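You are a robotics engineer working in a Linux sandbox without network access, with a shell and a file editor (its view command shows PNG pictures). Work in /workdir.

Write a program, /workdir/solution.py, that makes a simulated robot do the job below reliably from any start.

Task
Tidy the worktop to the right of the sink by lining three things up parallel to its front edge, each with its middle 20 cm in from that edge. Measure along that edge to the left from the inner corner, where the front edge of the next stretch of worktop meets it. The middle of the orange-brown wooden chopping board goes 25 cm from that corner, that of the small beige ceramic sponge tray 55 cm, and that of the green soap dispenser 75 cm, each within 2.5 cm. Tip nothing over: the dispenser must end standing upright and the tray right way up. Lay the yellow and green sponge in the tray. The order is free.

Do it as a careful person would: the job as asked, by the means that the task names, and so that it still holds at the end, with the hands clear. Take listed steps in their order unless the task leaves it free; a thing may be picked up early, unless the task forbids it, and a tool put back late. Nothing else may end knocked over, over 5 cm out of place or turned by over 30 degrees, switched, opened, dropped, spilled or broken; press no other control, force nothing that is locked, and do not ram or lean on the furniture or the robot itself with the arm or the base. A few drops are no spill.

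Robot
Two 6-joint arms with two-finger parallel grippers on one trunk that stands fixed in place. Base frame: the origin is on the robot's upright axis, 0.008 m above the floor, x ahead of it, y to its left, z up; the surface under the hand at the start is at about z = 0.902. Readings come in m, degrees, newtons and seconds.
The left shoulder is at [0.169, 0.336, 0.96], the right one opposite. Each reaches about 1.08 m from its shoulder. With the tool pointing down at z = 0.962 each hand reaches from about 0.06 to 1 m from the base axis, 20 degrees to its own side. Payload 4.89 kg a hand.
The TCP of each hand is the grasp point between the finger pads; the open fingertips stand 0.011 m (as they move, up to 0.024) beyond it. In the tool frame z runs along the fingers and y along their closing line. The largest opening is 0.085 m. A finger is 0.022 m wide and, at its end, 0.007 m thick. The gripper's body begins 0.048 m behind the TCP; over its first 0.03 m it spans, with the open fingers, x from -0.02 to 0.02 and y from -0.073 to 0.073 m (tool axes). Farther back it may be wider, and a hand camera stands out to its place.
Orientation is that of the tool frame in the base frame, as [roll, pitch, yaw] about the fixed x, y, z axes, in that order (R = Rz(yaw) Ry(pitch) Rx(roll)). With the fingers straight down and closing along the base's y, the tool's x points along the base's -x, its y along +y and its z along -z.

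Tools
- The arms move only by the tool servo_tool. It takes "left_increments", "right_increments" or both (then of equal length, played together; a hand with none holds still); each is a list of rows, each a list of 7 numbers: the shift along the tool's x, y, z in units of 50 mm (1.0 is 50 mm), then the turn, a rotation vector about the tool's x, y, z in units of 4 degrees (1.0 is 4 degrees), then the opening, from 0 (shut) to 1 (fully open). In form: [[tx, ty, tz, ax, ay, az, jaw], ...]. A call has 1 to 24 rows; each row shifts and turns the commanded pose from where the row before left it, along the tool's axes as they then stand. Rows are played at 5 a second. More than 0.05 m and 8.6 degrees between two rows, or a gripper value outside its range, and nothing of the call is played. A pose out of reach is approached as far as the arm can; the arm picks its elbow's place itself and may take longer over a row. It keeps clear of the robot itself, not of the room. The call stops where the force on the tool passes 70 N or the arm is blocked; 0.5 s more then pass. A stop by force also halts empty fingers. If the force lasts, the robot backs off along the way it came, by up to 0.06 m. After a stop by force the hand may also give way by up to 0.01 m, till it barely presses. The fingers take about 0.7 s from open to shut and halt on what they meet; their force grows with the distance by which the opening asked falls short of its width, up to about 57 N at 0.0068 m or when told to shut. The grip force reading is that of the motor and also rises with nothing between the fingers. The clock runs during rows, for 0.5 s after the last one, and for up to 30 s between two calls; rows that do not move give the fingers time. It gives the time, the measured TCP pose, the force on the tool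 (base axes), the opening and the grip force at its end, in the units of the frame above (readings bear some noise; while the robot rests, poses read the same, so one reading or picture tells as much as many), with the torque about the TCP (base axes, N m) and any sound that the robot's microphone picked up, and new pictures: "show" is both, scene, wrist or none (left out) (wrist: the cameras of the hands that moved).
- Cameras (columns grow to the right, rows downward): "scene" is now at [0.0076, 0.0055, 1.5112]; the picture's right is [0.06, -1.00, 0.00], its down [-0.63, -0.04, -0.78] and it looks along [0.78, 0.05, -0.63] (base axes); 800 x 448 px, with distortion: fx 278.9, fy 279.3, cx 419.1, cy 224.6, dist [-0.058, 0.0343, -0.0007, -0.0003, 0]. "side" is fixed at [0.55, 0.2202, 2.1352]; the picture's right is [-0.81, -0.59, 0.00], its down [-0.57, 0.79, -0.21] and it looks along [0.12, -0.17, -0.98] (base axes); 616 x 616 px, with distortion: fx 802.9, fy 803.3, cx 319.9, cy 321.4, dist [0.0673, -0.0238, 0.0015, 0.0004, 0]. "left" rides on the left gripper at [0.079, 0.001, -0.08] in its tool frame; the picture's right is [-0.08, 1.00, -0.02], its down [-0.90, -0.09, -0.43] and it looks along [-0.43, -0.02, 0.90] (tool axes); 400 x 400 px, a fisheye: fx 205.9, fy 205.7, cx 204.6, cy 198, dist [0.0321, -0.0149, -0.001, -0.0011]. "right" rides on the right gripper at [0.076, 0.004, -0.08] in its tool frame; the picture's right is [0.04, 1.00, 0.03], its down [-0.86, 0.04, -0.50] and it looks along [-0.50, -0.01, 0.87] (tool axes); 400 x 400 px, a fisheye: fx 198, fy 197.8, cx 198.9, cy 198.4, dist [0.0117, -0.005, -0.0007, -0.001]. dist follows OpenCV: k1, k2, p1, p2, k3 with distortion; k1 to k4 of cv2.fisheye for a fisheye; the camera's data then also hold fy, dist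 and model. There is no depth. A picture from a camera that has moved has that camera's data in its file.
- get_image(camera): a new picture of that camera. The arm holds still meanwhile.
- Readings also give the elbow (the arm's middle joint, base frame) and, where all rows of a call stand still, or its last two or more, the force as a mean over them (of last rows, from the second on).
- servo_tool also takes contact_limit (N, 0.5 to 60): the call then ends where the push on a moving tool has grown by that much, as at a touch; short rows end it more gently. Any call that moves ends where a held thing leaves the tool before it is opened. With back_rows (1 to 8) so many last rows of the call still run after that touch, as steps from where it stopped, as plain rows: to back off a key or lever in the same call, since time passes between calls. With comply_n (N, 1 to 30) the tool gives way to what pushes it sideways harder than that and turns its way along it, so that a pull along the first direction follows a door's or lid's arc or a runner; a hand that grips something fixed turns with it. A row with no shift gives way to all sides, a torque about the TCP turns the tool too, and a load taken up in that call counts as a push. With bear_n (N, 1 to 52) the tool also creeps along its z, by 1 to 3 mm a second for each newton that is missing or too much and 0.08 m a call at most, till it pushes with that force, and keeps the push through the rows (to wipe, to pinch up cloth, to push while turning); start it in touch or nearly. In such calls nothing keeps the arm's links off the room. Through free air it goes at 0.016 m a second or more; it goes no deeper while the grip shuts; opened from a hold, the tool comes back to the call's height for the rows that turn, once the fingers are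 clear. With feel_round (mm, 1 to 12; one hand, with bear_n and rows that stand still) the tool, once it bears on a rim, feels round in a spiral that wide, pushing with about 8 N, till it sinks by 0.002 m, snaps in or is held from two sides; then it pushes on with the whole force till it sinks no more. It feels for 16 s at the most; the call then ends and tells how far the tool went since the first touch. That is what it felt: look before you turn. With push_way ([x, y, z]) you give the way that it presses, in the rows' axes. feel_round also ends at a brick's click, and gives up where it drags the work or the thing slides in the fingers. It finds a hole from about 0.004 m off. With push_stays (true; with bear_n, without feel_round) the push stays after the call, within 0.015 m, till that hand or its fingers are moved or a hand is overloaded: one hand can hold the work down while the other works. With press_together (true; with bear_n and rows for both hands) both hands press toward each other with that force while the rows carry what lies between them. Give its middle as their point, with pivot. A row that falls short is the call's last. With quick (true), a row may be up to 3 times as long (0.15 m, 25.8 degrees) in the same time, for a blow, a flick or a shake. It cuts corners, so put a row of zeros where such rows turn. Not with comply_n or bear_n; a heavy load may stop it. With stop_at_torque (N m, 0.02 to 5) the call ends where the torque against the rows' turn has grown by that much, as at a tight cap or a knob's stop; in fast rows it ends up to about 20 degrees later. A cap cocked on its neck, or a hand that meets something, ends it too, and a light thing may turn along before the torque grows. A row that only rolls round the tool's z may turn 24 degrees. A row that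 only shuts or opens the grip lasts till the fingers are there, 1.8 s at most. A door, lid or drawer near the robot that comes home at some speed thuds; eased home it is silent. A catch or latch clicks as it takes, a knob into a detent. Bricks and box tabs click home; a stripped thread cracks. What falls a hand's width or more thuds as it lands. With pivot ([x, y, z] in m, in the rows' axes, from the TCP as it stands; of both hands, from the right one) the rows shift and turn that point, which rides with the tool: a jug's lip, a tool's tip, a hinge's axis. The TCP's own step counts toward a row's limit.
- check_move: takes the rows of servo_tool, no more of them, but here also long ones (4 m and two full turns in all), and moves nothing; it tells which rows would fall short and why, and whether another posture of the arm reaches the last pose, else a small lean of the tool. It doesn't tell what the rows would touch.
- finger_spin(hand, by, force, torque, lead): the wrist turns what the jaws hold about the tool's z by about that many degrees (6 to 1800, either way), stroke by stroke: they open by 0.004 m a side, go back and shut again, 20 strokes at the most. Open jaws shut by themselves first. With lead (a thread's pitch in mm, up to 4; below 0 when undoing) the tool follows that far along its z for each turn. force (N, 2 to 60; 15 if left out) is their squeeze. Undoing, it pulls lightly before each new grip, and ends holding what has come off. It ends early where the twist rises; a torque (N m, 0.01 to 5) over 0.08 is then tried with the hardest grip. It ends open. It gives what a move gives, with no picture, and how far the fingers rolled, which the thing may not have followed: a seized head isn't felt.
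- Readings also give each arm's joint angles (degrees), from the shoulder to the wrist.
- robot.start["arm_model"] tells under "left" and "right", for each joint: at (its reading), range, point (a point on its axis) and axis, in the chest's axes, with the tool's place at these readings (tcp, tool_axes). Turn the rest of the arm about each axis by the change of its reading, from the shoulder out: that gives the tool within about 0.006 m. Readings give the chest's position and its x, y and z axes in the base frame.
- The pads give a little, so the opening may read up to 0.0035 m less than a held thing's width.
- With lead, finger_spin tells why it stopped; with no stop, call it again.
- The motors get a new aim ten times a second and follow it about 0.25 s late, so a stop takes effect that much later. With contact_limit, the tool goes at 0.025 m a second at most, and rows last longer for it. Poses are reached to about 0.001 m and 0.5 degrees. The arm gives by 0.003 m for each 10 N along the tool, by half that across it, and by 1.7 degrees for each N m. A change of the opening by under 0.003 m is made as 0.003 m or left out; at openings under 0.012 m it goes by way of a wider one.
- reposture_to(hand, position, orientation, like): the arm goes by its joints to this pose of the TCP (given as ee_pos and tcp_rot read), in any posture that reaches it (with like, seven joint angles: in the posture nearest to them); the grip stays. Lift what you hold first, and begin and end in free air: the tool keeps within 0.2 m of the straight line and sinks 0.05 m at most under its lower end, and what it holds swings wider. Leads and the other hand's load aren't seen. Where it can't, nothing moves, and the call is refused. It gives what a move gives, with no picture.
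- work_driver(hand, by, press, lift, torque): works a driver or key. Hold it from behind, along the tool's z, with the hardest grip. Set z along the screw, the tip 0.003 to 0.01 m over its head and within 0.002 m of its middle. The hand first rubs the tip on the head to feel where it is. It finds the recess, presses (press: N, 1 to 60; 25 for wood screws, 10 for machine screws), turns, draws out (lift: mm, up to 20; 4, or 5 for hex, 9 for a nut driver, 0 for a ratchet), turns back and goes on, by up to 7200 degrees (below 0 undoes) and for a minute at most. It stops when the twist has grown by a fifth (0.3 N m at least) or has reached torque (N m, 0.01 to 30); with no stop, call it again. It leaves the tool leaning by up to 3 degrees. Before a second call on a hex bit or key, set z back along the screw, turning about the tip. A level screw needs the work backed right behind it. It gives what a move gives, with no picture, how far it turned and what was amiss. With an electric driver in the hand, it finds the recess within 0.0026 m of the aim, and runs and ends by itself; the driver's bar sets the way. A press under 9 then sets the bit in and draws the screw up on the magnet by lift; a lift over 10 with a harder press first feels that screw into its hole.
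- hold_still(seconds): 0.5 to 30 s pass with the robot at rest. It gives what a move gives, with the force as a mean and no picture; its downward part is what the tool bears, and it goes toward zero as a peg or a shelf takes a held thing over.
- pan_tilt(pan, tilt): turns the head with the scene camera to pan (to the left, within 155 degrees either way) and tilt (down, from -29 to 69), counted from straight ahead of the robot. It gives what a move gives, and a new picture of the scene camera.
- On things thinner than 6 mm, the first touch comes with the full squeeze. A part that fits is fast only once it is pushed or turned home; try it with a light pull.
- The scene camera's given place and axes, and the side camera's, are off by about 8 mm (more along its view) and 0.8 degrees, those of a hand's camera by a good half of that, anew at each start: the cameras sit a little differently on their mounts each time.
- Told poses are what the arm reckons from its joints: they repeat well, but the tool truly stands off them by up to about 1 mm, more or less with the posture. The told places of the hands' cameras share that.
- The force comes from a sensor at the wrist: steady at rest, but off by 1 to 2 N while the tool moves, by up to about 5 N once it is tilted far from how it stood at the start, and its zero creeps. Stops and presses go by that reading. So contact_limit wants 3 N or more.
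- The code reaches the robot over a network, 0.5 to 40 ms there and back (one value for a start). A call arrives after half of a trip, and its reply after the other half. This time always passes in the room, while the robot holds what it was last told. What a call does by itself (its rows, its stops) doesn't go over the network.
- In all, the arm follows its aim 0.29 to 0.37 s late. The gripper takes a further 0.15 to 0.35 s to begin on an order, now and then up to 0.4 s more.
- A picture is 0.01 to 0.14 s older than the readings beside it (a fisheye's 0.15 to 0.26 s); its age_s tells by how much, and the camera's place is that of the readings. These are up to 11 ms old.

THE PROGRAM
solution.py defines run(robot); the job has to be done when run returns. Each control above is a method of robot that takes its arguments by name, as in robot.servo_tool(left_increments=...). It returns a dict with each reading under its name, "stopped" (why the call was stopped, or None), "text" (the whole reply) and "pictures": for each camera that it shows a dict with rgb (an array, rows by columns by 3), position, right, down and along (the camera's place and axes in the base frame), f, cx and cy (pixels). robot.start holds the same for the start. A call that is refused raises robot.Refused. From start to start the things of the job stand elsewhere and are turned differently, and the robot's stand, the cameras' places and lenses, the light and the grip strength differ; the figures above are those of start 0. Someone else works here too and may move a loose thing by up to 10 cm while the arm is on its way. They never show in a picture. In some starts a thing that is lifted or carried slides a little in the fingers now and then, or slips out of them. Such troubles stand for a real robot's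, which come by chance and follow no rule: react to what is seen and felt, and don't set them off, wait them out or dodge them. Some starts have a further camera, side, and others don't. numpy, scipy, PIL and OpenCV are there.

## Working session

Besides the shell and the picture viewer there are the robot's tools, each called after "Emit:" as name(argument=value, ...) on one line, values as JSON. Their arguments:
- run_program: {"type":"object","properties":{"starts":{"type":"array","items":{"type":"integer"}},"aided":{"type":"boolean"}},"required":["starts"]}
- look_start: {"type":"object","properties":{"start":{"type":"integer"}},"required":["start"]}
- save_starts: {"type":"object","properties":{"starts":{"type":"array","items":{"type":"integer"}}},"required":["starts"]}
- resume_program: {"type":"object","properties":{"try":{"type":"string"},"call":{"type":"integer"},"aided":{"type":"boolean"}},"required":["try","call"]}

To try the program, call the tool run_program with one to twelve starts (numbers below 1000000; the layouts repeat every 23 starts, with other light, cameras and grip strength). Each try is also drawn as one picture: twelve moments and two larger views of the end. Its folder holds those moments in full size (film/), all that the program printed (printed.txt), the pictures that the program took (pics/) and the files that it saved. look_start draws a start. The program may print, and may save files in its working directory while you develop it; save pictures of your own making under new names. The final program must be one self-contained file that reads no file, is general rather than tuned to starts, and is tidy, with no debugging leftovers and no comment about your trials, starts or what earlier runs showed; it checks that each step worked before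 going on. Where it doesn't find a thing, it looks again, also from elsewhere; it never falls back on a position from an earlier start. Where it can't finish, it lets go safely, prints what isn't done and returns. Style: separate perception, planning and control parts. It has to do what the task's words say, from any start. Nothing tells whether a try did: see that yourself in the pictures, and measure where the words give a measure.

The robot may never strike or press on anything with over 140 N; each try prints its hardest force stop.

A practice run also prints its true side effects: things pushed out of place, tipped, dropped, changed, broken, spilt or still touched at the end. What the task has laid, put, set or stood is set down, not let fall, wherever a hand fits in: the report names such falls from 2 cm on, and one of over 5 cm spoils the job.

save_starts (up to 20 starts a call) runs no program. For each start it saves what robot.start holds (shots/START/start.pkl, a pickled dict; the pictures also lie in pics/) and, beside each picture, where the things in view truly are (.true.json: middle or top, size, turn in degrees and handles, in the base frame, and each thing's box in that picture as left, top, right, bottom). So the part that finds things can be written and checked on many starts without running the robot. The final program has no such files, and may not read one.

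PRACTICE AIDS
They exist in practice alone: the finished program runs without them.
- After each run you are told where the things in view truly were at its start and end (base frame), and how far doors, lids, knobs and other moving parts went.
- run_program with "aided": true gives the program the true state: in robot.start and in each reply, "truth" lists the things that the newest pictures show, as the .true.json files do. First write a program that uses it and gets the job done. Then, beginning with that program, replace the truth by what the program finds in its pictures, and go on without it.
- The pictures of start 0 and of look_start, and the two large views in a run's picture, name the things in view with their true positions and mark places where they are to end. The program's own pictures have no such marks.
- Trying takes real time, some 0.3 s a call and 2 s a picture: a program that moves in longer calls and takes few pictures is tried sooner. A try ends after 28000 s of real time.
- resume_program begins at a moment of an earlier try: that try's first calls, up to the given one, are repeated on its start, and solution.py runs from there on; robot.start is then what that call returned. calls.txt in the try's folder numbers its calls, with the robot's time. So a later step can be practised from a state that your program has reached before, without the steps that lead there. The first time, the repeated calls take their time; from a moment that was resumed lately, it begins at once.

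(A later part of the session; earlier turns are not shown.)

```bash
cd /workdir && wc -l src/*.py dev/*.py && cat src/10_model.py src/20_camera.py
```

```text
   271 src/10_model.py
   145 src/20_camera.py
   302 src/30_scene.py
   272 src/40_plan.py
    99 src/50_control.py
   276 src/60_job.py
    53 dev/base.py
    20 dev/cam.py
    59 dev/debug.py
    33 dev/e1.py
    33 dev/e2.py
    21 dev/e3.py
    21 dev/e4.py
    32 dev/e5.py
     7 dev/e6.py
    42 dev/lib.py
    11 dev/mlog.py
     9 dev/mm.py
    10 dev/montage.py
     9 dev/sec.py
    10 dev/t1.py
    28 dev/t10.py
    14 dev/t11.py
    40 dev/t12.py
    16 dev/t2.py
     7 dev/t3.py
    16 dev/t4.py
    35 dev/t5.py
     5 dev/t6.py
    24 dev/t7.py
    23 dev/t8.py
    15 dev/t9.py
    17 dev/truth.py
    17 dev/truthjob.py
  1992 total
"""Lines up a chopping board, a sponge tray and a soap dispenser, and lays the sponge in the tray.

Parts: models of the robot and the things, perception, planning, control, and the job itself.
Lengths are in metres, angles in degrees, and poses are 4 x 4 matrices in the base frame. The
worktop's frame stands at the inner corner: x points in from the front edge, y to the left along it.
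"""
from dataclasses import dataclass, replace
from functools import cached_property
from itertools import combinations, product

import cv2
import numpy as np
from scipy import ndimage
from scipy.optimize import least_squares
from scipy.spatial import ConvexHull, cKDTree
from scipy.spatial.transform import Rotation

BOARD, TRAY, SPONGE, DISPENSER = "chopping board", "sponge tray", "sponge", "soap dispenser"
HANDS = ("left", "right")
FROM_EDGE = 0.20
FROM_CORNER = {BOARD: 0.25, TRAY: 0.55, DISPENSER: 0.75}


# --------------------------------------------------------------------------------------------------
# Geometry
# --------------------------------------------------------------------------------------------------

def shift(x=0.0, y=0.0, z=0.0):
    pose = np.eye(4)
    pose[:3, 3] = x, y, z
    return pose


def turn(axes, angles):
    pose = np.eye(4)
    pose[:3, :3] = Rotation.from_euler(axes, angles, degrees=True).as_matrix()
    return pose


def inverse(pose):
    return np.linalg.inv(pose)


def transform(pose, points):
    return np.asarray(points, float) @ pose[:3, :3].T + pose[:3, 3]


def unit(vectors):
    return vectors / np.linalg.norm(vectors, axis=-1, keepdims=True)


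def heading_of(pose):
    return np.degrees(np.arctan2(pose[1, 0], pose[0, 0]))


def wrapped(angle, period=360.0):
    return (angle + period / 2) % period - period / 2


def apart(a, b):
    """The distance and the angle between two poses."""
    cosine = (np.trace(a[:3, :3].T @ b[:3, :3]) - 1) / 2
    return np.linalg.norm(a[:3, 3] - b[:3, 3]), np.degrees(np.arccos(np.clip(cosine, -1, 1)))


def near(a, b, distance, angle):
    return np.less(apart(a, b), (distance, angle)).all()


def between(a, b, fractions):
    """Poses on the straight way from a to b."""
    fractions = np.asarray(fractions, float)[:, None]
    rotation = Rotation.from_matrix(a[:3, :3].T @ b[:3, :3]).as_rotvec()
    poses = np.tile(a, (len(fractions), 1, 1))
    poses[:, :3, :3] = a[:3, :3] @ Rotation.from_rotvec(fractions * rotation).as_matrix()
    poses[:, :3, 3] += fractions * (b[:3, 3] - a[:3, 3])
    return poses


def along(waypoints, step, swing):
    """Poses from the first waypoint to the last, at most that step and swing apart."""
    poses = [waypoints[0][None]]
    for a, b in zip(waypoints, waypoints[1:]):
        count = int(max(np.divide(apart(a, b), (step, swing)))) + 1
        poses.append(between(a, b, np.arange(1, count + 1) / count))
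    return np.concatenate(poses)


def grid(xs, ys, z=0.0):
    """The points of a level grid, one row for each x."""
    x, y = np.meshgrid(xs, ys, indexing="ij")
    return np.stack([x, y, np.full(x.shape, float(z))], -1)


def pointing(heading=0.0, lean=0.0):
    """The tool's orientation with the fingers leaning from straight down toward the heading."""
    return turn("z", heading) @ turn("y", 180 - lean)


# --------------------------------------------------------------------------------------------------
# Models of the robot and the things
# --------------------------------------------------------------------------------------------------

FULL_OPENING = 0.085


def other_hand(hand):
    return HANDS[1 - HANDS.index(hand)]


def fingertip_reach(opening):
    """How far the fingertips stand beyond the TCP: they swing forward as they shut."""
    return float(np.interp(opening, [0, 0.03, 0.05, 0.07, 0.085], [0.0245, 0.0235, 0.021, 0.0165, 0.011]))


def hand_spheres(opening):
    """Spheres (x, y, z, radius in the tool frame) that cover the gripper and its camera."""
    tip, pad = fingertip_reach(opening), opening / 2
    spheres = [(0, 0, z, 0.041) for z in (-0.125, -0.155, -0.185, -0.215)]
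    spheres += [(0.087, 0, -0.097, 0.032), (0.052, 0, -0.12, 0.02)]
    for side in (-1, 1):
        spheres += [(x, side * (pad + 0.005), tip - 0.005, 0.0055) for x in (-0.0065, 0.0065)]
        spheres += [(x, side * (pad + 0.006), tip - back, 0.0075)
                    for x in (-0.005, 0.005) for back in (0.016, 0.027, 0.038)]
        knuckle = np.array([0, side * (pad + 0.024), tip - 0.056, 0.016])
        outer_root, inner_root = (0, side * 0.06, tip - 0.1, 0.016), (0, side * 0.016, -0.072, 0.022)
        spheres += list(np.linspace(knuckle, outer_root, 4))
        spheres += list(np.linspace(knuckle - (0, side * 0.016, 0, 0), inner_root, 4))
        spheres += [(0, side * 0.028, -0.092, 0.024)]
        spheres += [(-0.044, side * 0.01, z, 0.017) for z in (-0.1, -0.118)]
    return np.array(spheres, float)


def moved_spheres(poses, spheres):
    """The spheres as they ride on each of the poses."""
    centres = np.einsum("nij,kj->nki", poses[:, :3, :3], spheres[:, :3]) + poses[:, None, :3, 3]
    return np.dstack([centres, np.broadcast_to(spheres[:, 3], centres.shape[:2])])


class Arm:
    """Kinematics of one arm, for many postures at once. Joint angles are in radians."""

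    def __init__(self, start, hand):
        model, chest = start["arm_model"][hand], np.eye(4)
        chest[:3, :3], chest[:3, 3] = np.transpose(start["chest axes"]), start["chest position"]
        self.used = np.any(model["axis"], axis=1)
        self.axes = unit(np.array(model["axis"])[self.used] @ chest[:3, :3].T)
        self.points = transform(chest, np.array(model["point"])[self.used])
        self.rest = np.radians(model["at"])[self.used]
        self.limits = np.radians(model["range"])[self.used]
        tool = shift(*model["tcp"])
        tool[:3, :3] = Rotation.from_matrix(np.transpose(model["tool_axes"])).as_matrix()
        self.tool = chest @ tool

    def forward(self, joints):
        """The tool's pose, and a point on each joint's axis and that axis."""
        link = np.tile(np.eye(4), (len(joints), 1, 1))
        points, axes = [], []
        for axis, point, angles in zip(self.axes, self.points, (joints - self.rest).T):
            axes.append(link[:, :3, :3] @ axis)
            points.append(link[:, :3, :3] @ point + link[:, :3, 3])
            step = np.tile(np.eye(4), (len(joints), 1, 1))
            step[:, :3, :3] = Rotation.from_rotvec(angles[:, None] * axis).as_matrix()
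            step[:, :3, 3] = point - step[:, :3, :3] @ point
            link = link @ step
        return link @ self.tool, np.stack(points, 1), np.stack(axes, 1)

    def solve(self, poses):
        """The joints for each pose, and their margin in degrees from limits and singular postures."""
        joints = np.tile(self.rest, (len(poses), 1))
        unsolved = np.arange(len(poses))
        for _ in range(25):
            tool, points, axes = self.forward(joints[unsolved])
            wanted = poses[unsolved]
            twist = Rotation.from_matrix(wanted[:, :3, :3] @ tool[:, :3, :3].transpose(0, 2, 1))
            error = np.hstack([wanted[:, :3, 3] - tool[:, :3, 3], twist.as_rotvec()])
            jacobian = np.dstack([np.cross(axes, tool[:, None, :3, 3] - points), axes])
            normal = jacobian @ jacobian.transpose(0, 2, 1) + 1e-3 * np.eye(6)
            step = np.linalg.solve(normal, jacobian @ error[..., None])[..., 0]
            step /= np.maximum(1, np.abs(step).max(1, keepdims=True) / 0.35)
            joints[unsolved] = np.clip(joints[unsolved] + step, *self.limits.T)
            unsolved = unsolved[np.abs(error).max(1) > 5e-4]
            if not len(unsolved):
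                break
        room = np.column_stack([joints - self.limits[:, 0], self.limits[:, 1] - joints,
                                np.arcsin(np.abs(np.sin(joints[:, 4]))) - 0.15])
        margin = np.degrees(room.min(1))
        margin[unsolved] = -np.inf
        return joints, margin

    def spheres(self, joints, opening):
        """Spheres that cover the arm and its hand in each posture."""
        tool, points, axes = self.forward(joints)
        shoulder, elbow, forearm_end, wrist = (points[:, i] for i in (1, 2, 3, 4))
        across, ahead = axes[:, 1], tool[:, :3, 2]
        upper_end = elbow + 1.15 * across * np.sum((shoulder - elbow) * across, 1, keepdims=True)
        hub = tool[:, :3, 3] + ahead * np.sum((wrist - tool[:, :3, 3]) * ahead, 1, keepdims=True)
        links = [(shoulder, upper_end, 0.065, 7), (elbow, forearm_end, 0.052, 9)]
        links += [(a + 0.035 * unit(a - b), b, 0.046, 5)
                  for a, b in ((forearm_end, wrist), (wrist, hub), (hub, hub + 0.01 * ahead))]
        parts = [np.dstack([np.linspace(a, b, count, axis=1), np.full((len(a), count), radius)])
                 for a, b, radius, count in links]
        return np.concatenate([moved_spheres(tool, hand_spheres(opening))] + parts, 1)


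def ring(height, half_length, half_width, radius):
    """Points round a level rectangle with rounded corners."""
    points = []
    for quarter, signs in enumerate([(1, 1), (-1, 1), (-1, -1), (1, -1)]):
        angles = (quarter + np.linspace(0, 1, 7)) * np.pi / 2
        centre = np.multiply(signs, (half_length - radius, half_width - radius))
        points += [(*(centre + radius * np.array([np.cos(a), np.sin(a)])), height) for a in angles]
    return np.array(points)


# Cross-sections of each thing from the foot up: height, half length, half width, corner radius.
SECTIONS = {
    BOARD: [(0.001, 0.124, 0.084, 0.003), (0.016, 0.125, 0.085, 0.003)],
    TRAY: [(0.0, 0.081, 0.036, 0.014), (0.026, 0.09, 0.045, 0.022)],
    SPONGE: [(0.001, 0.04, 0.025, 0.003), (0.025, 0.04, 0.025, 0.003)],
    DISPENSER: [(0.001, 0.026, 0.026, 0.026), (0.112, 0.026, 0.026, 0.026), (0.152, 0.012, 0.012, 0.012)],
}
PUMP_SECTIONS = [(0.165, 0.013, 0.013, 0.013), (0.185, 0.035, 0.035, 0.035), (0.198, 0.035, 0.035, 0.035)]
TRAY_FLOOR = 0.0045


@dataclass(frozen=True, eq=False)
class Thing:
    """A thing where it was seen, give or take the doubt. Its frame stands in its foot, x along it."""
    name: str
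    pose: np.ndarray
    scale: float = 1.0
    doubt: float = 0.05

    @property
    def place(self):
        return self.pose[:3, 3]

    @property
    def height(self):
        return SECTIONS[self.name][-1][0] * self.scale

    def outline(self):
        """Points whose convex hull is the thing's coloured body."""
        return transform(self.pose, OUTLINES[self.name] * self.scale)

    def body(self):
        """Points all over the thing, some millimetres apart."""
        return transform(self.pose, BODIES[self.name] * self.scale)

    @cached_property
    def tree(self):
        return cKDTree(self.body())


def body_points(sections, spacing=0.007):
    """Points that fill the solid with these cross-sections."""
    sections, layers = np.array(sections), []
    for height in np.linspace(0, sections[-1, 0], int(sections[-1, 0] / 0.01) + 2):
        length, width, radius = (np.interp(height, sections[:, 0], sections[:, i]) for i in (1, 2, 3))
        xs, ys = (np.linspace(-half, half, 2 * int(half / spacing) + 3) for half in (length, width))
        points = grid(xs, ys, height).reshape(-1, 3)
        beyond = np.maximum(np.abs(points[:, :2]) - (length - radius, width - radius), 0)
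        layers.append(points[np.linalg.norm(beyond, axis=1) < radius + 0.0015])
    return np.vstack(layers)


OUTLINES = {name: np.vstack([ring(*section) for section in SECTIONS[name]]) for name in SECTIONS}
BODIES = {name: body_points(SECTIONS[name] + PUMP_SECTIONS * (name == DISPENSER)) for name in SECTIONS}


# --------------------------------------------------------------------------------------------------
# Perception: cameras
# --------------------------------------------------------------------------------------------------

class View:
    """A picture with its camera model. The mount is the camera's error: a shift and a rotation vector."""

    def __init__(self, camera, picture, robot_spheres, mount):
        self.camera, self.rgb, self.robot_spheres = camera, np.asarray(picture["rgb"]), robot_spheres
        self.told = shift(*picture["position"])
        axes = np.column_stack([picture["right"], picture["down"], picture["along"]])
        self.told[:3, :3] = Rotation.from_matrix(axes).as_matrix()
        self.focal = np.array([picture["f"], picture.get("fy", picture["f"])], float)
        self.centre = np.array([picture["cx"], picture["cy"]], float)
        self.angles, self.radii = self.lens_curve(picture)
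        self.pose = self.mounted(mount)

    @staticmethod
    def lens_curve(picture):
        """A table of the angle from the optical axis against the radius in the picture."""
        angles, k = np.linspace(0, 1.25, 500), np.append(picture.get("dist", []), np.zeros(5))
        if picture.get("model") == "fisheye":
            return angles, angles * np.polyval([k[3], k[2], k[1], k[0], 1], angles ** 2)
        radii = np.tan(angles) * np.polyval([k[4], k[1], k[0], 1], np.tan(angles) ** 2)
        return angles, np.maximum.accumulate(radii)

    def mounted(self, mount):
        error = shift(*mount[:3])
        error[:3, :3] = Rotation.from_rotvec(mount[3:]).as_matrix()
        return self.told @ error

    @property
    def eye(self):
        return self.pose[:3, 3]

    def project(self, points):
        local = transform(inverse(self.pose), points)
        off_axis = np.linalg.norm(local[..., :2], axis=-1, keepdims=True) + 1e-12
        radius = np.interp(np.arctan2(off_axis, local[..., 2:]), self.angles, self.radii, right=50)
        return local[..., :2] / off_axis * radius * self.focal + self.centre

    def local_rays(self, pixels):
        flat = (np.asarray(pixels, float) - self.centre) / self.focal
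        radius = np.linalg.norm(flat, axis=-1, keepdims=True) + 1e-12
        angle = np.interp(radius, self.radii, self.angles)
        return np.concatenate([flat / radius * np.sin(angle), np.cos(angle)], -1)

    def rays(self, pixels):
        return self.local_rays(pixels) @ self.pose[:3, :3].T

    def sample(self, image, points):
        """The values of an image of this view at a grid of points; zero outside the picture."""
        pixels = self.project(points).astype(np.float32)
        return cv2.remap(image.astype(np.float32), pixels[..., 0], pixels[..., 1], cv2.INTER_LINEAR)

    def sees(self, points):
        return self.sample(self.clear, points) > 0.99

    @cached_property
    def pixel_rays(self):
        return self.local_rays(np.dstack(np.indices(self.rgb.shape[:2])[::-1])).astype(np.float32)

    @cached_property
    def clear(self):
        """The pixels that show the room: inside the lens's circle and not behind the robot."""
        off_axis = np.degrees(np.arccos(self.pixel_rays[..., 2])).astype(int)
        lit = cv2.blur(self.rgb, (5, 5)).max(2) > 25
        share_lit = np.bincount(off_axis[lit], minlength=90) / (np.bincount(off_axis.ravel(), minlength=90) + 1)
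        clear = off_axis < np.flatnonzero(share_lit > 0.1).max(initial=0) - 1
        clear[:2] = clear[-2:] = clear[:, :2] = clear[:, -2:] = False
        for centre, radius in zip(transform(inverse(self.pose), self.robot_spheres[:, :3]),
                                  self.robot_spheres[:, 3] + 0.004):
            distance = np.linalg.norm(centre)
            if distance > radius + 0.01 and centre[2] > 0:
                clear &= self.pixel_rays @ centre.astype(np.float32) < np.sqrt(distance ** 2 - radius ** 2)
        return clear

    @cached_property
    def log_rgb(self):
        return np.log(cv2.GaussianBlur(self.rgb.astype(np.float32), (0, 0), 0.6) + 6)

    def remount(self, mount):
        self.pose = self.mounted(mount)
        self.__dict__.pop("clear", None)


def on_level(eyes, rays, height):
    """Where rays come down on the level plane of that height."""
    return eyes + rays * (height - eyes[..., 2:]) / np.minimum(rays[..., 2:], -1e-3)


def grain_map(view, points):
    """The fine texture that the view shows at a grid of points, and where it shows any."""
    grey, seen = view.sample(view.log_rgb.mean(2), points), view.sees(points)
    seen &= unit(points - view.eye)[..., 2] < -0.5
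    return np.clip(cv2.GaussianBlur(grey, (0, 0), 0.8) - cv2.GaussianBlur(grey, (0, 0), 4), -0.15, 0.15), seen


def patch_matches(first, second, half=16, reach=14):
    """Pairs of places in two grain maps that show the same patch."""
    (grain_a, seen_a), (grain_b, seen_b) = first, second
    usable = ndimage.minimum_filter(seen_a & seen_b, 2 * half + 9, mode="constant")
    wide = half + reach
    for row, col in product(*(range(wide, size - wide, 22) for size in usable.shape)):
        if not usable[row, col]:
            continue
        patch = grain_a[row - half:row + half + 1, col - half:col + half + 1]
        area = grain_b[row - wide:row + wide + 1, col - wide:col + wide + 1]
        score = cv2.matchTemplate(area, patch, cv2.TM_CCOEFF_NORMED)
        i, j = np.unravel_index(score.argmax(), score.shape)
        if score[i, j] > 0.65 and 0 < i < 2 * reach and 0 < j < 2 * reach:
            fine = [(s[0] - s[2]) / (2 * (s[0] - 2 * s[1] + s[2]) - 1e-9)
                    for s in (score[i - 1:i + 2, j], score[i, j - 1:j + 2])]
            yield (row, col), (row + i - reach + fine[0], col + j - reach + fine[1])


def calibrate(views, height, height_spread):
    """A hand camera's mount and the worktop's height that bring the grain in its views to agree."""
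    cell, origin = 0.0015, np.mean([view.eye for view in views], 0)[:2] - (0.25, 0.6)
    points = grid(origin[0] + cell * np.arange(480), origin[1] + cell * np.arange(800), height)
    maps = [grain_map(view, points) for view in views]
    indices, rays = [], []
    for pair in combinations(range(len(views)), 2):
        for places in patch_matches(maps[pair[0]], maps[pair[1]]):
            indices.append(pair)
            rays.append([transform(inverse(views[i].pose), [*(origin + cell * np.array(place)), height])
                         for i, place in zip(pair, places)])
    if len(indices) < 30:
        return None
    indices, rays = np.array(indices), np.array(rays)
    spread = np.array([0.004] * 3 + [0.007] * 3 + [height_spread])

    def mismatch(x):
        poses = np.array([view.mounted(x[:6] * spread[:6]) for view in views])[indices]
        hits = on_level(poses[..., :3, 3], np.einsum("nkij,nkj->nki", poses[..., :3, :3], rays),
                        height + x[6] * spread[6])
        return (hits[:, 0] - hits[:, 1])[:, :2].ravel()

    x = np.zeros(7)
    for tolerance in (0.01, 0.004, 0.002, 0.001, 0.0007, 0.0007):
        weights = 1 / np.sqrt(1 + (mismatch(x) / tolerance) ** 4) / 0.0015
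        x = least_squares(lambda x: np.append(weights * mismatch(x), x), x).x
    return x[:6] * spread[:6], height + x[6] * spread[6]
```

```bash
cd /workdir && cat src/30_scene.py
```

```text
# --------------------------------------------------------------------------------------------------
# Perception: the worktop
# --------------------------------------------------------------------------------------------------

WORKTOP_DEPTH, WORKTOP_LENGTH, FRONT_FACE = 0.62, 0.92, 0.035


def disagreement(views, points, ignoring=(), sheen=0):
    """How much views of one camera differ at a grid of points: little where the surface really is.

    The things in ignoring are left out, as are differences that are wider than sheen cells.
    """
    samples = []
    for view in views:
        usable = view.clear.copy()
        for thing in ignoring:
            usable &= outside_of(view, thing.body(), view.pixel_rays) > 0.008
        samples.append((view.camera, view.sample(view.log_rgb, points), view.sample(usable, points) > 0.99))
    worst = np.full(points.shape[:2], np.nan)
    for (camera_a, a, seen_a), (camera_b, b, seen_b) in combinations(samples, 2):
        both = seen_a & seen_b
        if camera_a != camera_b or both.sum() < 2000:
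            continue
        difference = cv2.GaussianBlur((a - b - np.median((a - b)[both], 0)) * both[..., None], (0, 0), 0.8)
        if sheen:
            coded = np.clip(128 + 128 * difference, 0, 255).astype(np.uint8)
            difference -= cv2.medianBlur(coded, sheen) / 128 - 1
        worst = np.fmax(worst, np.where(both, np.abs(difference).max(2), np.nan))
    return worst


def step_strength(gaps, width):
    """For each row of a map, how much more gap there is in the rows before it than in those after."""
    known = np.isfinite(gaps)
    total, count = (np.cumsum(np.pad(values, ((width + 1, width), (0, 0))), 0)
                    for values in (np.where(known, gaps, 0), known))
    count = count[width:] - count[:-width]
    mean = np.where(count > width / 3, (total[width:] - total[:-width]) / np.maximum(count, 1), np.nan)
    return np.nansum(mean[:len(gaps)] - mean[width:width + len(gaps)], 1)


def gap_map(views, frame, xs, ys):
    """From 0 where the views show a surface in the frame's plane to 1 where they look past it."""
    return np.clip((disagreement(views, transform(frame, grid(xs, ys))) - 0.15) / 0.25, 0, 1)


def find_front_edge(views, guess, reach, swing):
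    """The guessed frame, put on the front edge within that reach and swing; None if none shows."""
    cell, blur = 0.002, 0.005
    xs, ys = np.arange(-0.3, 0.35, cell), np.arange(0.04, WORKTOP_LENGTH, cell)
    gaps, best = gap_map(views, guess, xs, ys), (0.1, None)
    rows, cols = np.indices(gaps.shape)
    for angle in np.linspace(-swing, swing, 41):
        slant = -np.tan(np.radians(angle)) * (cols - cols.mean())
        sheared = ndimage.map_coordinates(gaps, [rows + slant, cols], order=1, cval=np.nan)
        strength = (step_strength(sheared, 15) + step_strength(sheared, 3)) / 2 * cell * (np.abs(xs) < reach)
        if strength.max() > best[0]:
            middle = shift(xs[strength.argmax()] - blur, ys.mean())
            best = strength.max(), guess @ middle @ turn("z", angle) @ shift(0, -ys.mean())
    return best[1]


def corner_sighting(view, edge):
    """How plainly, how far along the edge and at what slant a view shows the light gap ending."""
    cell = 0.002
    xs, ys = np.arange(-0.034, -0.008, cell), np.arange(-0.4, 0.4, cell)
    strip, top = transform(edge, grid(xs, ys)), transform(edge, grid(0.005 - xs, ys))
    if view.sees(top).sum() < 100:
        return 0.0, 0.0, 0.0
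    grey = np.median(view.sample(view.log_rgb, top)[view.sees(top)], 0)
    red, green, _ = np.moveaxis(view.sample(view.log_rgb, strip) - grey, 2, 0)
    gaps = np.where(view.sees(strip), np.clip((red - 0.15) / 0.35, 0, 1) * (green - red < 0.25), np.nan).T
    strength = -(step_strength(gaps, 20) + step_strength(gaps, 4)) / 2 / len(xs)
    strength -= np.cumsum(np.nansum(gaps, 1)) / len(xs) * cell / 0.05  # No gap lies beyond the corner.
    end, eye = ys[strength.argmax()] - cell / 2, transform(inverse(edge), view.eye)
    # The gap seems to end early, by as much as the view sees of the next stretch's front face.
    slant = max(0.0, (eye[1] - end) / eye[2])
    return strength.max(), end - FRONT_FACE * slant, slant


def find_corner(views, edge, witnesses):
    """The frame on the front edge, slid to the inner corner; None unless so many views agree on it."""
    strength, place, slant = np.transpose([corner_sighting(view, edge) for view in views])
    agree = (np.abs(place - place[:, None]) < 0.02) & (strength > 0.35)
    chosen = agree[np.argmax(agree @ strength)]
    if chosen.sum() < witnesses:
        return None
    return edge @ shift(0, np.average(place[chosen], weights=(strength / (0.05 + slant ** 4))[chosen]))


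def large_patches(mask, least):
    labels, _ = ndimage.label(mask)
    return mask & (np.bincount(labels.ravel()) > least)[labels]


def find_clutter(views, worktop, things):
    """Points on whatever else lies on the worktop, such as a utensil."""
    cell = 0.002
    xs, ys = np.arange(0.015, WORKTOP_DEPTH - 0.02, cell), np.arange(0.05, WORKTOP_LENGTH - 0.01, cell)
    odd = disagreement(views, transform(worktop, grid(xs, ys)), things, sheen=41) > 0.33
    odd = ndimage.binary_opening(ndimage.binary_closing(odd, iterations=2), iterations=3)
    odd = large_patches(odd, 0.0008 / cell ** 2)
    # A raised thing also disturbs the worktop that it hides, so that part is trimmed off.
    raised, solid = grid(xs, ys, 0.018), odd.copy()
    for view in views:
        eye = transform(inverse(worktop), view.eye)
        behind = (on_level(eye, raised - eye, 0)[..., :2] - (xs[0], ys[0])) / cell
        hidden = ndimage.map_coordinates(odd, behind.transpose(2, 0, 1), order=0, cval=True)
        solid &= hidden | (unit(raised - eye)[..., 2] > -0.7) | ~view.sees(transform(worktop, raised))
    places = grid(xs, ys)[::3, ::3][large_patches(solid, 0.0001 / cell ** 2)[::3, ::3]]
    return transform(worktop, np.vstack([places + (0, 0, height) for height in (0.008, 0.018, 0.028)]))


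# --------------------------------------------------------------------------------------------------
# Perception: the things
# --------------------------------------------------------------------------------------------------

def outside_of(view, points, local_rays):
    """How far each ray passes outside the convex hull of the points; negative where it hits."""
    local = transform(inverse(view.pose), points)
    axis = unit(unit(local).mean(0))
    across = np.linalg.svd(axis[None])[2][1:]
    sides = ConvexHull(local @ across.T / np.maximum(local @ axis, 0.005)[:, None]).equations
    normals = unit(sides[:, :2] @ across + sides[:, 2:] * axis).astype(local_rays.dtype)
    return (local_rays @ normals.T).max(-1) * np.linalg.norm(local.mean(0))


def colour_masks(view, worktop, name):
    """The pixels in a thing's colours, and those that may be part of it; the worktop counts as grey."""
    top = transform(worktop, grid(np.arange(0.02, WORKTOP_DEPTH, 0.01), np.arange(0, WORKTOP_LENGTH, 0.01)))
    shades = view.sample(view.log_rgb, top)
    bare = view.sees(top) & (np.ptp(shades, axis=2) < 0.8)
    grey = np.median(shades[bare] if bare.any() else view.log_rgb[view.clear], 0)
    red, green, blue = np.moveaxis(view.log_rgb - grey, 2, 0)
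    orange = (red - green > 0.2) & (red - blue > 0.45) & (red > -0.9)
    verdant = (2 * green - red - blue > 0.33) & (green > -1.0) & ~orange
    beige = (red - blue + 0.3 * green > 0.13) & (green > -0.4) & ~orange & ~verdant
    mask = {BOARD: orange, TRAY: beige, SPONGE: verdant, DISPENSER: verdant & (green - red > 0.4)}[name]
    also = {TRAY: verdant, DISPENSER: green > 0.1}.get(name, False)
    # Only rays that pass low over the worktop can meet the thing.
    camera = inverse(worktop) @ view.pose
    rays = view.pixel_rays @ camera[:3, :3].T
    low = on_level(camera[:3, 3], rays, 0)
    high = on_level(camera[:3, 3], rays, min(SECTIONS[name][-1][0] + 0.03, camera[2, 3]))
    above = (np.maximum(low, high)[..., :2] > (-0.06 if name == BOARD else 0.003, 0)).all(2)
    above &= (np.minimum(low, high)[..., :2] < (WORKTOP_DEPTH + 0.01, WORKTOP_LENGTH + 0.15)).all(2)
    mask = ndimage.binary_opening(ndimage.binary_closing(mask), np.ones((3, 3)))
    return mask & above, mask | also


def first_guesses(view, worktop, name, mask):
    """Rough poses of a thing from the largest patches of its colour."""
    labels, _ = ndimage.label(mask)
    sizes, level = np.bincount(labels.ravel())[1:], worktop[2, 3]
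    for label in [i + 1 for i in np.argsort(-sizes)[:4] if sizes[i] > 25]:
        rays = view.rays(np.argwhere(labels == label)[:, ::-1])
        if name == DISPENSER:
            feet = on_level(view.eye, rays, level)
            nearest = feet[np.argsort(np.linalg.norm(feet - view.eye, axis=1))[:len(feet) // 50 + 3]].mean(0)
            yield Thing(name, shift(*(nearest[:2] + SECTIONS[name][0][1] * unit((nearest - view.eye)[:2])), level))
            continue
        top = on_level(view.eye, rays, level + 0.7 * SECTIONS[name][-1][0])
        middle, sides, angle = cv2.minAreaRect(top[:, :2].astype(np.float32))
        if np.prod(sides) > np.prod(SECTIONS[name][-1][1:3]):
            for extra in (0, 90):
                yield Thing(name, shift(*middle, level) @ turn("z", angle + extra))


def fit_outline(view, clear, mask, guess, spread):
    """The guess, moved till its outline lies on the mask's border; None if too little of that shows.

    The spread tells how far it may shift along and turn about its own axes.
    """
    border = ndimage.binary_fill_holes(mask)
    border &= ~ndimage.binary_erosion(border) & ndimage.binary_erosion(clear, iterations=2)
    rays = view.pixel_rays[border].astype(float)
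    rays = rays[outside_of(view, guess.outline(), rays) < 0.025]
    if len(rays) < 25:
        return None
    if guess.name == DISPENSER:  # Its labels cut into the green, so only the outer border counts.
        rays = rays[outside_of(view, transform(view.pose, rays), rays) > -2.5 / view.focal[0]]
    rays = rays[::len(rays) // 200 + 1]
    pixel = np.linalg.norm(guess.place - view.eye) / view.focal[0]
    spread = np.array([*spread, 0.02, 0.7 * pixel])
    free = spread > 0

    def varied(x):
        change = np.zeros(len(spread))
        change[free] = x * spread[free]
        pose = guess.pose @ shift(*change[:3]) @ turn("xyz", change[3:6])
        return replace(guess, pose=pose, scale=1 + change[6]), change[7]

    def misses(x):
        thing, blur = varied(x)
        return outside_of(view, thing.outline(), rays) - blur

    x = np.zeros(free.sum())
    for tolerance in (0.02, 0.008, 0.004, 0.002, 0.001):
        weights = np.sqrt(40 / len(rays) / (1 + (misses(x) / max(tolerance, pixel)) ** 4)) / pixel
        x = least_squares(lambda x: np.append(weights * misses(x), x), x, method="lm", ftol=1e-3).x
    return varied(x)[0]


def likeness(view, clear, mask, fill, thing):
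    """Near 1 where the thing is well in view and its outline holds its colours, with none around it."""
    outside = outside_of(view, thing.outline(), view.pixel_rays)
    inner, around = clear & (outside < -0.001), clear & (outside > 0.002) & (outside < 0.01)
    in_view = view.sample(clear, thing.body()[None, ::5]).mean()
    if inner.sum() < 30 or not around.any() or in_view < 0.35 or abs(thing.scale - 1) > 0.1:
        return 0.0
    return min(fill[inner].mean(), 3 * mask[inner].mean()) - mask[around].mean() - 0.15 * (1 - in_view)


def shows_at(view, worktop, thing):
    """Whether a thing's colours fill most of the outline that it is thought to have."""
    inner = view.clear & (outside_of(view, thing.outline(), view.pixel_rays) < 0)
    return inner.any() and colour_masks(view, worktop, thing.name)[1][inner].mean() > 0.45


def offset_over(thing, support):
    """A thing's pose in the frame of another, or None unless both are known and it is over that one."""
    if thing is None or support is None:
        return None
    offset = inverse(support.pose) @ thing.pose
    return offset if (np.abs(offset[:2, 3]) < SECTIONS[support.name][-1][1:3]).all() else None


def at_rest(thing, worktop, known):
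    """The thing, put level on what is under it."""
    level = worktop[2, 3]
    for support, height in ((BOARD, SECTIONS[BOARD][-1][0]), (TRAY, TRAY_FLOOR)):
        if thing.name == SPONGE and offset_over(thing, known.get(support)) is not None:
            level += height
    return replace(thing, pose=shift(*thing.place[:2], level) @ turn("z", heading_of(thing.pose)))


RESTING, HELD = (0.05, 0.05, 0, 0, 0, 30), (0.01, 0.003, 0.006, 2, 8, 2)


def find_thing(view, worktop, name, known, spread=RESTING):
    """The best sighting of a thing in a view, or None.

    The known things serve as first guess and keep the two green ones from being mixed up.
    """
    mask, fill = colour_masks(view, worktop, name)
    clear = view.clear
    rival = known.get({SPONGE: DISPENSER, DISPENSER: SPONGE}.get(name))
    if rival:
        clear = clear & (outside_of(view, rival.outline(), view.pixel_rays) > 0.003)
    mask = mask & clear
    guesses = [known[name]] if name in known else []
    if spread is RESTING:
        guesses = [at_rest(guess, worktop, known) for guess in (*guesses, *first_guesses(view, worktop, name, mask))]
    best, best_score = None, 0.72
    for thing in filter(None, (fit_outline(view, clear, mask, guess, spread) for guess in guesses)):
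        inward, leftward, _ = transform(inverse(worktop), thing.place)
        score = likeness(view, clear, mask, fill, thing)
        if score > best_score and -0.02 < inward < WORKTOP_DEPTH and 0.05 < leftward < WORKTOP_LENGTH + 0.1:
            sight = view.eye - thing.place
            best, best_score = replace(thing, doubt=0.012 * sight @ sight / sight[2] + 0.03 * (1 - score)), score
        if best_score > 0.93:
            break
    return best


class Scene:
    """What is known of the worktop, and of the things and the clutter on it."""

    def __init__(self, worktop):
        self.worktop, self.things, self.clutter = worktop, {}, cKDTree(np.empty((0, 3)))

    def take_stock(self, views):
        """Finds everything afresh, each thing where most of the views agree on it."""
        self.things = {}
        for name in (BOARD, TRAY, DISPENSER, SPONGE):
            sightings = list(filter(None, (find_thing(view, self.worktop, name, self.things) for view in views)))
            groups = [[b for b in sightings if np.linalg.norm(a.place - b.place) < 0.04] for a in sightings]
            if groups:
                group = max(groups, key=lambda group: sum(1 / thing.doubt for thing in group))
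                self.things[name] = min(group, key=lambda thing: thing.doubt)
        self.clutter = cKDTree(find_clutter(views, self.worktop, self.things.values()))

    def observe(self, view, names=(BOARD, TRAY, DISPENSER, SPONGE)):
        """Takes over the sightings that are better than before or show a change; gives the names seen."""
        seen = set()
        for name in names:
            new = find_thing(view, self.worktop, name, self.things)
            if new is None:
                continue
            seen.add(name)
            old = self.things.setdefault(name, new)
            # A thing looks the same when turned end for end, and the dispenser however it is turned.
            change = heading_of(new.pose) - heading_of(old.pose)
            real_change = 0 if name == DISPENSER else wrapped(change, 180)
            if new.doubt < old.doubt + 0.002 or np.linalg.norm(new.place - old.place) > new.doubt + old.doubt:
                self.things[name] = replace(new, pose=new.pose @ turn("z", real_change - change))
        return seen

    def sponge_offset(self):
        return offset_over(self.things.get(SPONGE), self.things.get(TRAY))
```

```bash
cd /workdir && cat src/40_plan.py
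```

```text
# --------------------------------------------------------------------------------------------------
# Planning
# --------------------------------------------------------------------------------------------------

TRAVEL_HEIGHT = 0.28
STANDOFFS = {BOARD: (0.13, 0.05, 0.015), TRAY: (0.13, 0.06, 0.028), SPONGE: (0.13, 0.06, 0.028),
             DISPENSER: (0.14, 0.1, 0.07, 0.045, 0.022)}
# How high each thing is carried over the bare worktop, and over what lies on it.
LIFTS = {BOARD: (0.0, 0.0), TRAY: (0.012, 0.044), SPONGE: (0.016, 0.04), DISPENSER: (0.009, 0.042)}
COMFORTABLE = 4.5


@dataclass(frozen=True, eq=False)
class Grasp:
    """The tool's pose in a thing's frame, once the shutting fingers have turned that frame by the skew.

    A rough grasp only serves to bring a thing to where it can be taken better.
    """
    hold: np.ndarray
    opening: float
    cost: float
    skew: float = 0.0
    rough: bool = False

    def on(self, thing):
        return thing.pose @ turn("z", self.skew) @ self.hold


@dataclass(frozen=True, eq=False)
class Move:
    """One hand's way of taking a thing to the goal; the route lists the thing's poses in the air."""
    name: str
    hand: str
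    grasp: Grasp
    goal: np.ndarray
    cost: float
    route: tuple = ()


def cheapest(*moves):
    return min(filter(None, moves), key=lambda move: move.cost, default=None)


def board_grasps(board):
    """The board is too wide for the jaws, so the open fingertips press on it and slide it."""
    for offset, heading in product((0, -0.035, 0.035), range(0, 360, 30)):
        hold = shift(0, offset, board.height + fingertip_reach(FULL_OPENING)) @ pointing(heading)
        yield Grasp(hold, FULL_OPENING, 25 * abs(offset))


def tray_grasps(tray):
    """The fingers pinch a wall, leaning as it does."""
    long_walls = [(heading, 0.037, offset, 35 * abs(offset))
                  for heading in (90, 270) for offset in (0, -0.018, 0.018, -0.036, 0.036)]
    end_walls = [(heading, 0.082, 0, 2.5) for heading in (0, 180)]
    for (heading, out, offset, cost), spin in product(long_walls + end_walls, (-90, 90)):
        tips = turn("z", heading) @ shift(-out * tray.scale, offset, 0.0105) @ pointing(0, 18) @ turn("z", spin)
        yield Grasp(tips @ shift(0, 0, -fingertip_reach(0)), 0.028, cost)


def sponge_grasps(sponge):
    """The fingers take the long sides. Only nearly square grasps leave them room to open in the tray."""
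    skews, pitches, rolls = (0, -8, 8, -20, 20, -30, 30), (0, -15, 15, -28, 28, -42), (0, -14, 14, -26, 26)
    for end, skew, pitch, roll in product((0, 180), skews, pitches, rolls):
        rough = abs(skew) > 10 or abs(pitch) > 30 or roll != 0
        sines = np.abs(np.sin(np.radians([pitch, roll])))
        height = max(0.42 * sponge.height + 0.006 * sines[0], 0.003 + sines @ (0.011, 0.036))
        tips = shift(0, 0, height) @ turn("x", roll) @ pointing(0, pitch)
        cost = (skew / 22) ** 2 + (pitch / 40) ** 2 + (roll / 14) ** 2
        yield Grasp(tips @ shift(0, 0, -fingertip_reach(0.045)), FULL_OPENING if rough else 0.072, cost,
                    end + skew, rough)


def dispenser_grasps(dispenser):
    """The fingers take the bottle from the side, so that the hand stays clear of the pump."""
    for heading, lean in product(range(0, 360, 12), (58, 66)):
        hold = shift(0, 0, 0.57 * dispenser.height) @ pointing(0, lean) @ shift(0, 0, -0.005)
        yield Grasp(hold, FULL_OPENING, (lean - 58) / 20, heading)


GRASPS = {BOARD: board_grasps, TRAY: tray_grasps, SPONGE: sponge_grasps, DISPENSER: dispenser_grasps}


def goal_of(scene, name):
    """Where a thing is to end: the long ones lie along the front edge."""
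    if name == SPONGE:
        return scene.things[TRAY].pose @ shift(0, 0, TRAY_FLOOR)
    return scene.worktop @ shift(FROM_EDGE, FROM_CORNER[name]) @ turn("z", 90)


def shortfall(gaps, wanted, hard=True):
    """A cost that grows as a gap falls short of the wanted one; if hard, infinite once it is shut."""
    cost = 4 * np.maximum(0, 1 - gaps / wanted) ** 2
    return np.where(gaps > 0, cost, np.inf) if hard else cost


def gaps_to(tree, spheres):
    """The gap from each set of spheres to a tree's points, where that is small enough to matter."""
    radii = spheres[..., 3]
    return (tree.query(spheres[..., :3], distance_upper_bound=radii.max() + 0.05)[0] - radii).min(1)


class Planner:
    """Chooses grasps, routes and ways that are in reach and keep the arms off everything else."""

    def __init__(self, hands, scene):
        self.hands, self.scene, self.failures = hands, scene, []

    def parking(self, hand):
        side = 0.56 if hand == "left" else max(-0.52, self.scene.worktop[1, 3] + 0.17)
        return shift(0.42, side, self.scene.worktop[2, 3] + TRAVEL_HEIGHT) @ pointing()

    def room_cost(self, spheres):
        """The cost of nearness to the worktop, the wall, the corner's appliances, the tap and the trunk."""
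        inward, leftward, height = np.moveaxis(transform(inverse(self.scene.worktop), spheres[..., :3]), -1, 0)
        radius = spheres[..., 3]
        top = np.maximum(np.where(radius > 0.01, height - 0.004, height + 0.02), np.minimum(-inward, leftward))
        corner = leftward - np.minimum(0.1, 0.6 * inward - 0.1)
        tap = np.maximum(1.15 - leftward, 0.3 - inward)
        trunk = np.linalg.norm(spheres[..., :2], axis=-1) - 0.09
        limits = (top, 0.015), (WORKTOP_DEPTH - inward, 0.015), (corner, 0.03), (tap, 0.03), (trunk, 0.04)
        return sum(shortfall((gaps - radius).min(1), wanted) for gaps, wanted in limits)

    def crowding(self, spheres, without=(), touching=(), hard=True):
        """The cost of nearness to things and clutter. The fingers may be at those that they are touching."""
        cost = shortfall(gaps_to(self.scene.clutter, spheres), 0.02, hard=False)
        for name, thing in self.scene.things.items():
            if name in touching:
                cost += shortfall(gaps_to(thing.tree, spheres[:, spheres[0, :, 3] > 0.0165]), 0.008)
            elif name not in without:
                cost += shortfall(gaps_to(thing.tree, spheres), 0.05 if name == DISPENSER else 0.02, hard)
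        return cost

    def risk(self, hand, poses, opening, without=(), touching=()):
        """How unwelcome each tool pose is: zero with room all round, infinite where it is impossible."""
        arm, other = self.hands.arms[hand], other_hand(hand)
        joints, margin = arm.solve(poses)
        cost = shortfall(margin, 18)
        reached = np.isfinite(cost)
        if reached.any():
            spheres = arm.spheres(joints[reached], opening)
            idle = self.hands.arms[other].spheres(self.hands.arms[other].solve(self.parking(other)[None])[0], 0)[0]
            cost[reached] += self.room_cost(spheres) + self.crowding(spheres, without, touching)
            cost[reached] += shortfall(gaps_to(cKDTree(idle[:, :3]), spheres) - 0.05, 0.02)
        return cost

    def way_to(self, hand, target):
        """Waypoints for the empty hand, over the top of everything unless it is a short way; or None."""
        start, level = self.hands.pose(hand), self.scene.worktop[2, 3]
        ways = [[target]] if apart(start, target)[0] < 0.12 else []
        for height in (TRAVEL_HEIGHT, TRAVEL_HEIGHT - 0.1):
            up, over = (shift(0, 0, max(0, level + height - pose[2, 3])) @ pose for pose in (start, target))
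            middle = (up[:3, 3] + over[:3, 3]) / 2
            ways += [[up, over, target], [up, shift(*middle) @ pointing(), over, target],
                     [up, shift(0.55, *middle[1:]) @ pointing(), over, target],
                     [shift(0.6, *middle[1:]) @ pointing(), target]]
        best, least = None, np.inf
        for way in ways:
            poses = along([start, *way], 0.025, 8)
            cost = self.risk(hand, poses, self.hands.opening(hand))[min(3, len(poses) - 1):].max()
            if cost < least - 0.5:
                best, least = way, cost
            if least < 1:
                break
        return best

    def viewpoint(self, hand, wanted):
        """The nearest comfortable pose to the one wanted for a look, or None."""
        changes = np.array(list(product((0, -0.06, 0.06, -0.12, 0.12, 0.18), (0, -0.06, 0.06), (0, -25, 25))))
        poses = np.array([shift(x, y) @ wanted @ turn("z", spin) for x, y, spin in changes])
        cost = self.risk(hand, poses, FULL_OPENING) + np.abs(changes) @ (3, 4, 0.01)
        return poses[cost.argmin()] if np.isfinite(cost.min()) else None

    def next_move(self, names):
        """A move for the first of these things that has a comfortable one, else the least awkward; or None."""
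        best = None
        for name in names:
            turns = range(0, 360, 15 if name == DISPENSER else 180)
            move = self.best_move(name, [goal_of(self.scene, name) @ turn("z", angle) for angle in turns])
            if name == SPONGE and not (move and move.cost < COMFORTABLE - 1.5):
                move = cheapest(move, self.best_move(name, self.staging_places(name), staging=True))
            best = cheapest(best, move)
            if best and best.cost < COMFORTABLE:
                break
        return best

    def staging_places(self, name):
        """Poses on the most open spots in easy reach, for a thing that is to be taken afresh."""
        spots = transform(self.scene.worktop, grid(np.arange(0.3, 0.44, 0.03), np.arange(0.3, 0.85, 0.03)))
        spots = spots[np.linalg.norm(spots - self.scene.things[name].place, axis=-1) > 0.05]
        taken = np.vstack([self.scene.clutter.data] + [t.body() for t in self.scene.things.values() if t.name != name])
        room = np.minimum(cKDTree(taken).query(spots)[0], 0.09)
        order = np.argsort(np.linalg.norm(spots - self.scene.things[name].place, axis=1) - 10 * room)
        return [shift(*spot) @ turn("z", angle) for spot in spots[order[:6:3]] for angle in range(0, 360, 45)]

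    def carried(self, name):
        return (TRAY, SPONGE) if name == TRAY and self.scene.sponge_offset() is not None else (name,)

    def best_move(self, name, goals, staging=False):
        """The cheapest move of a thing to one of the goals, or None."""
        grasps = [grasp for grasp in GRASPS[name](self.scene.things[name]) if staging or not grasp.rough]
        options = [option for hand in HANDS for option in self.options(name, hand, grasps, goals)]
        best = None
        for option in sorted(options, key=lambda option: option.cost)[:8]:
            if best and best.cost < option.cost + 0.7:
                break
            best = cheapest(best, self.routed(option))
        return replace(best, cost=best.cost + 1.5) if best and staging else best

    def options(self, name, hand, grasps, goals):
        """The moves, as yet without a route, whose two ends this hand can manage."""
        thing = self.scene.things[name]
        touching = (SPONGE, TRAY) if name == SPONGE else (name,)
        backs = np.array([shift(0, 0, -back) for back in (0, 0.02, 0.06, STANDOFFS[name][0])])

        def end_costs(poses, opening, without):
            ends = (np.array(poses)[:, None] @ backs).reshape(-1, 4, 4)
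            at_hand = [other for other in touching if other not in without]
            return self.risk(hand, ends, opening, without, at_hand).reshape(len(poses), -1).max(1)

        picks = []
        for opening in {grasp.opening for grasp in grasps}:
            group = [grasp for grasp in grasps if grasp.opening == opening]
            poses = [grasp.on(thing) for grasp in group]
            for grasp, pose, cost in zip(group, poses, end_costs(poses, opening, ())):
                setbacks = sum(failure[:2] == (name, hand) and apart(pose, failure[2])[1] < 20
                               for failure in self.failures)
                picks.append((cost + grasp.cost + setbacks + apart(pose, pointing())[1] / 200, grasp, pose))
        picks = [pick for pick in sorted(picks, key=lambda pick: pick[0])[:12] if np.isfinite(pick[0])]
        for cost, grasp, pose in picks:
            places = [goal @ grasp.hold for goal in goals]
            for goal, place, extra in zip(goals, places, end_costs(places, grasp.opening, self.carried(name))):
                if np.isfinite(extra):
                    yield Move(name, hand, grasp, goal, cost + extra + apart(pose, place)[1] / 90)

    def routed(self, move):
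        """The move with its best route: low, and rather round what is in the way than over it; or None."""
        thing, carried, (low, high) = self.scene.things[move.name], self.carried(move.name), LIFTS[move.name]
        start = thing.pose @ turn("z", move.grasp.skew)
        rim = np.insert(OUTLINES[move.name] * thing.scale, 3, 0.002, axis=1)
        load = np.vstack([np.linspace(a, b, int(np.linalg.norm(b - a) / 0.012) + 1, endpoint=False)
                          for a, b in zip(rim, np.roll(rim, 1, 0))])
        gripper = moved_spheres(move.grasp.hold[None], hand_spheres(min(move.grasp.opening, 0.05)))[0]

        def crowding(poses):
            return np.maximum(*(self.crowding(moved_spheres(poses, part), carried, hard=False)
                                for part in (load, gripper)))

        spots = transform(self.scene.worktop, grid(np.arange(0.1, 0.56, 0.07), np.arange(0.2, 0.88, 0.07)))
        turned = between(start, move.goal, (0, 0.5, 1))
        vias = [turned[1]] + [shift(*(spot - pose[:3, 3])) @ pose for spot in spots.reshape(-1, 3) for pose in turned]
        lengths = np.array([apart(start, via)[0] + apart(via, move.goal)[0] for via in vias])
        efforts = 8 * (lengths - lengths[0]) + 0.2 * (np.arange(len(vias)) > 0)
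        best, bar = None, 12.0
        for index in np.argsort(efforts):
            if efforts[index] > bar:
                break
            route = along([start, vias[index], move.goal], 0.022, 8)
            route[:, 2, 3] = self.scene.worktop[2, 3] + low
            low_crowding = crowding(route)
            hop = ndimage.binary_dilation(low_crowding > crowding(shift(0, 0, high - low) @ route) + 0.8)
            route[hop, 2, 3] += high - low
            nearness = crowding(route) if hop.any() else low_crowding
            cost = efforts[index] + np.maximum(0, nearness - max(nearness[-1], nearness[0] / 2)).sum() / 2
            cost += hop.sum() * (0.12 if move.name == SPONGE else 0.3)
            if cost < bar:
                cost += self.risk(move.hand, route @ move.grasp.hold, move.grasp.opening, carried).mean()
            if cost < bar:
                best, bar = replace(move, cost=move.cost + cost, route=tuple(route)), cost - 0.3
        return best
```

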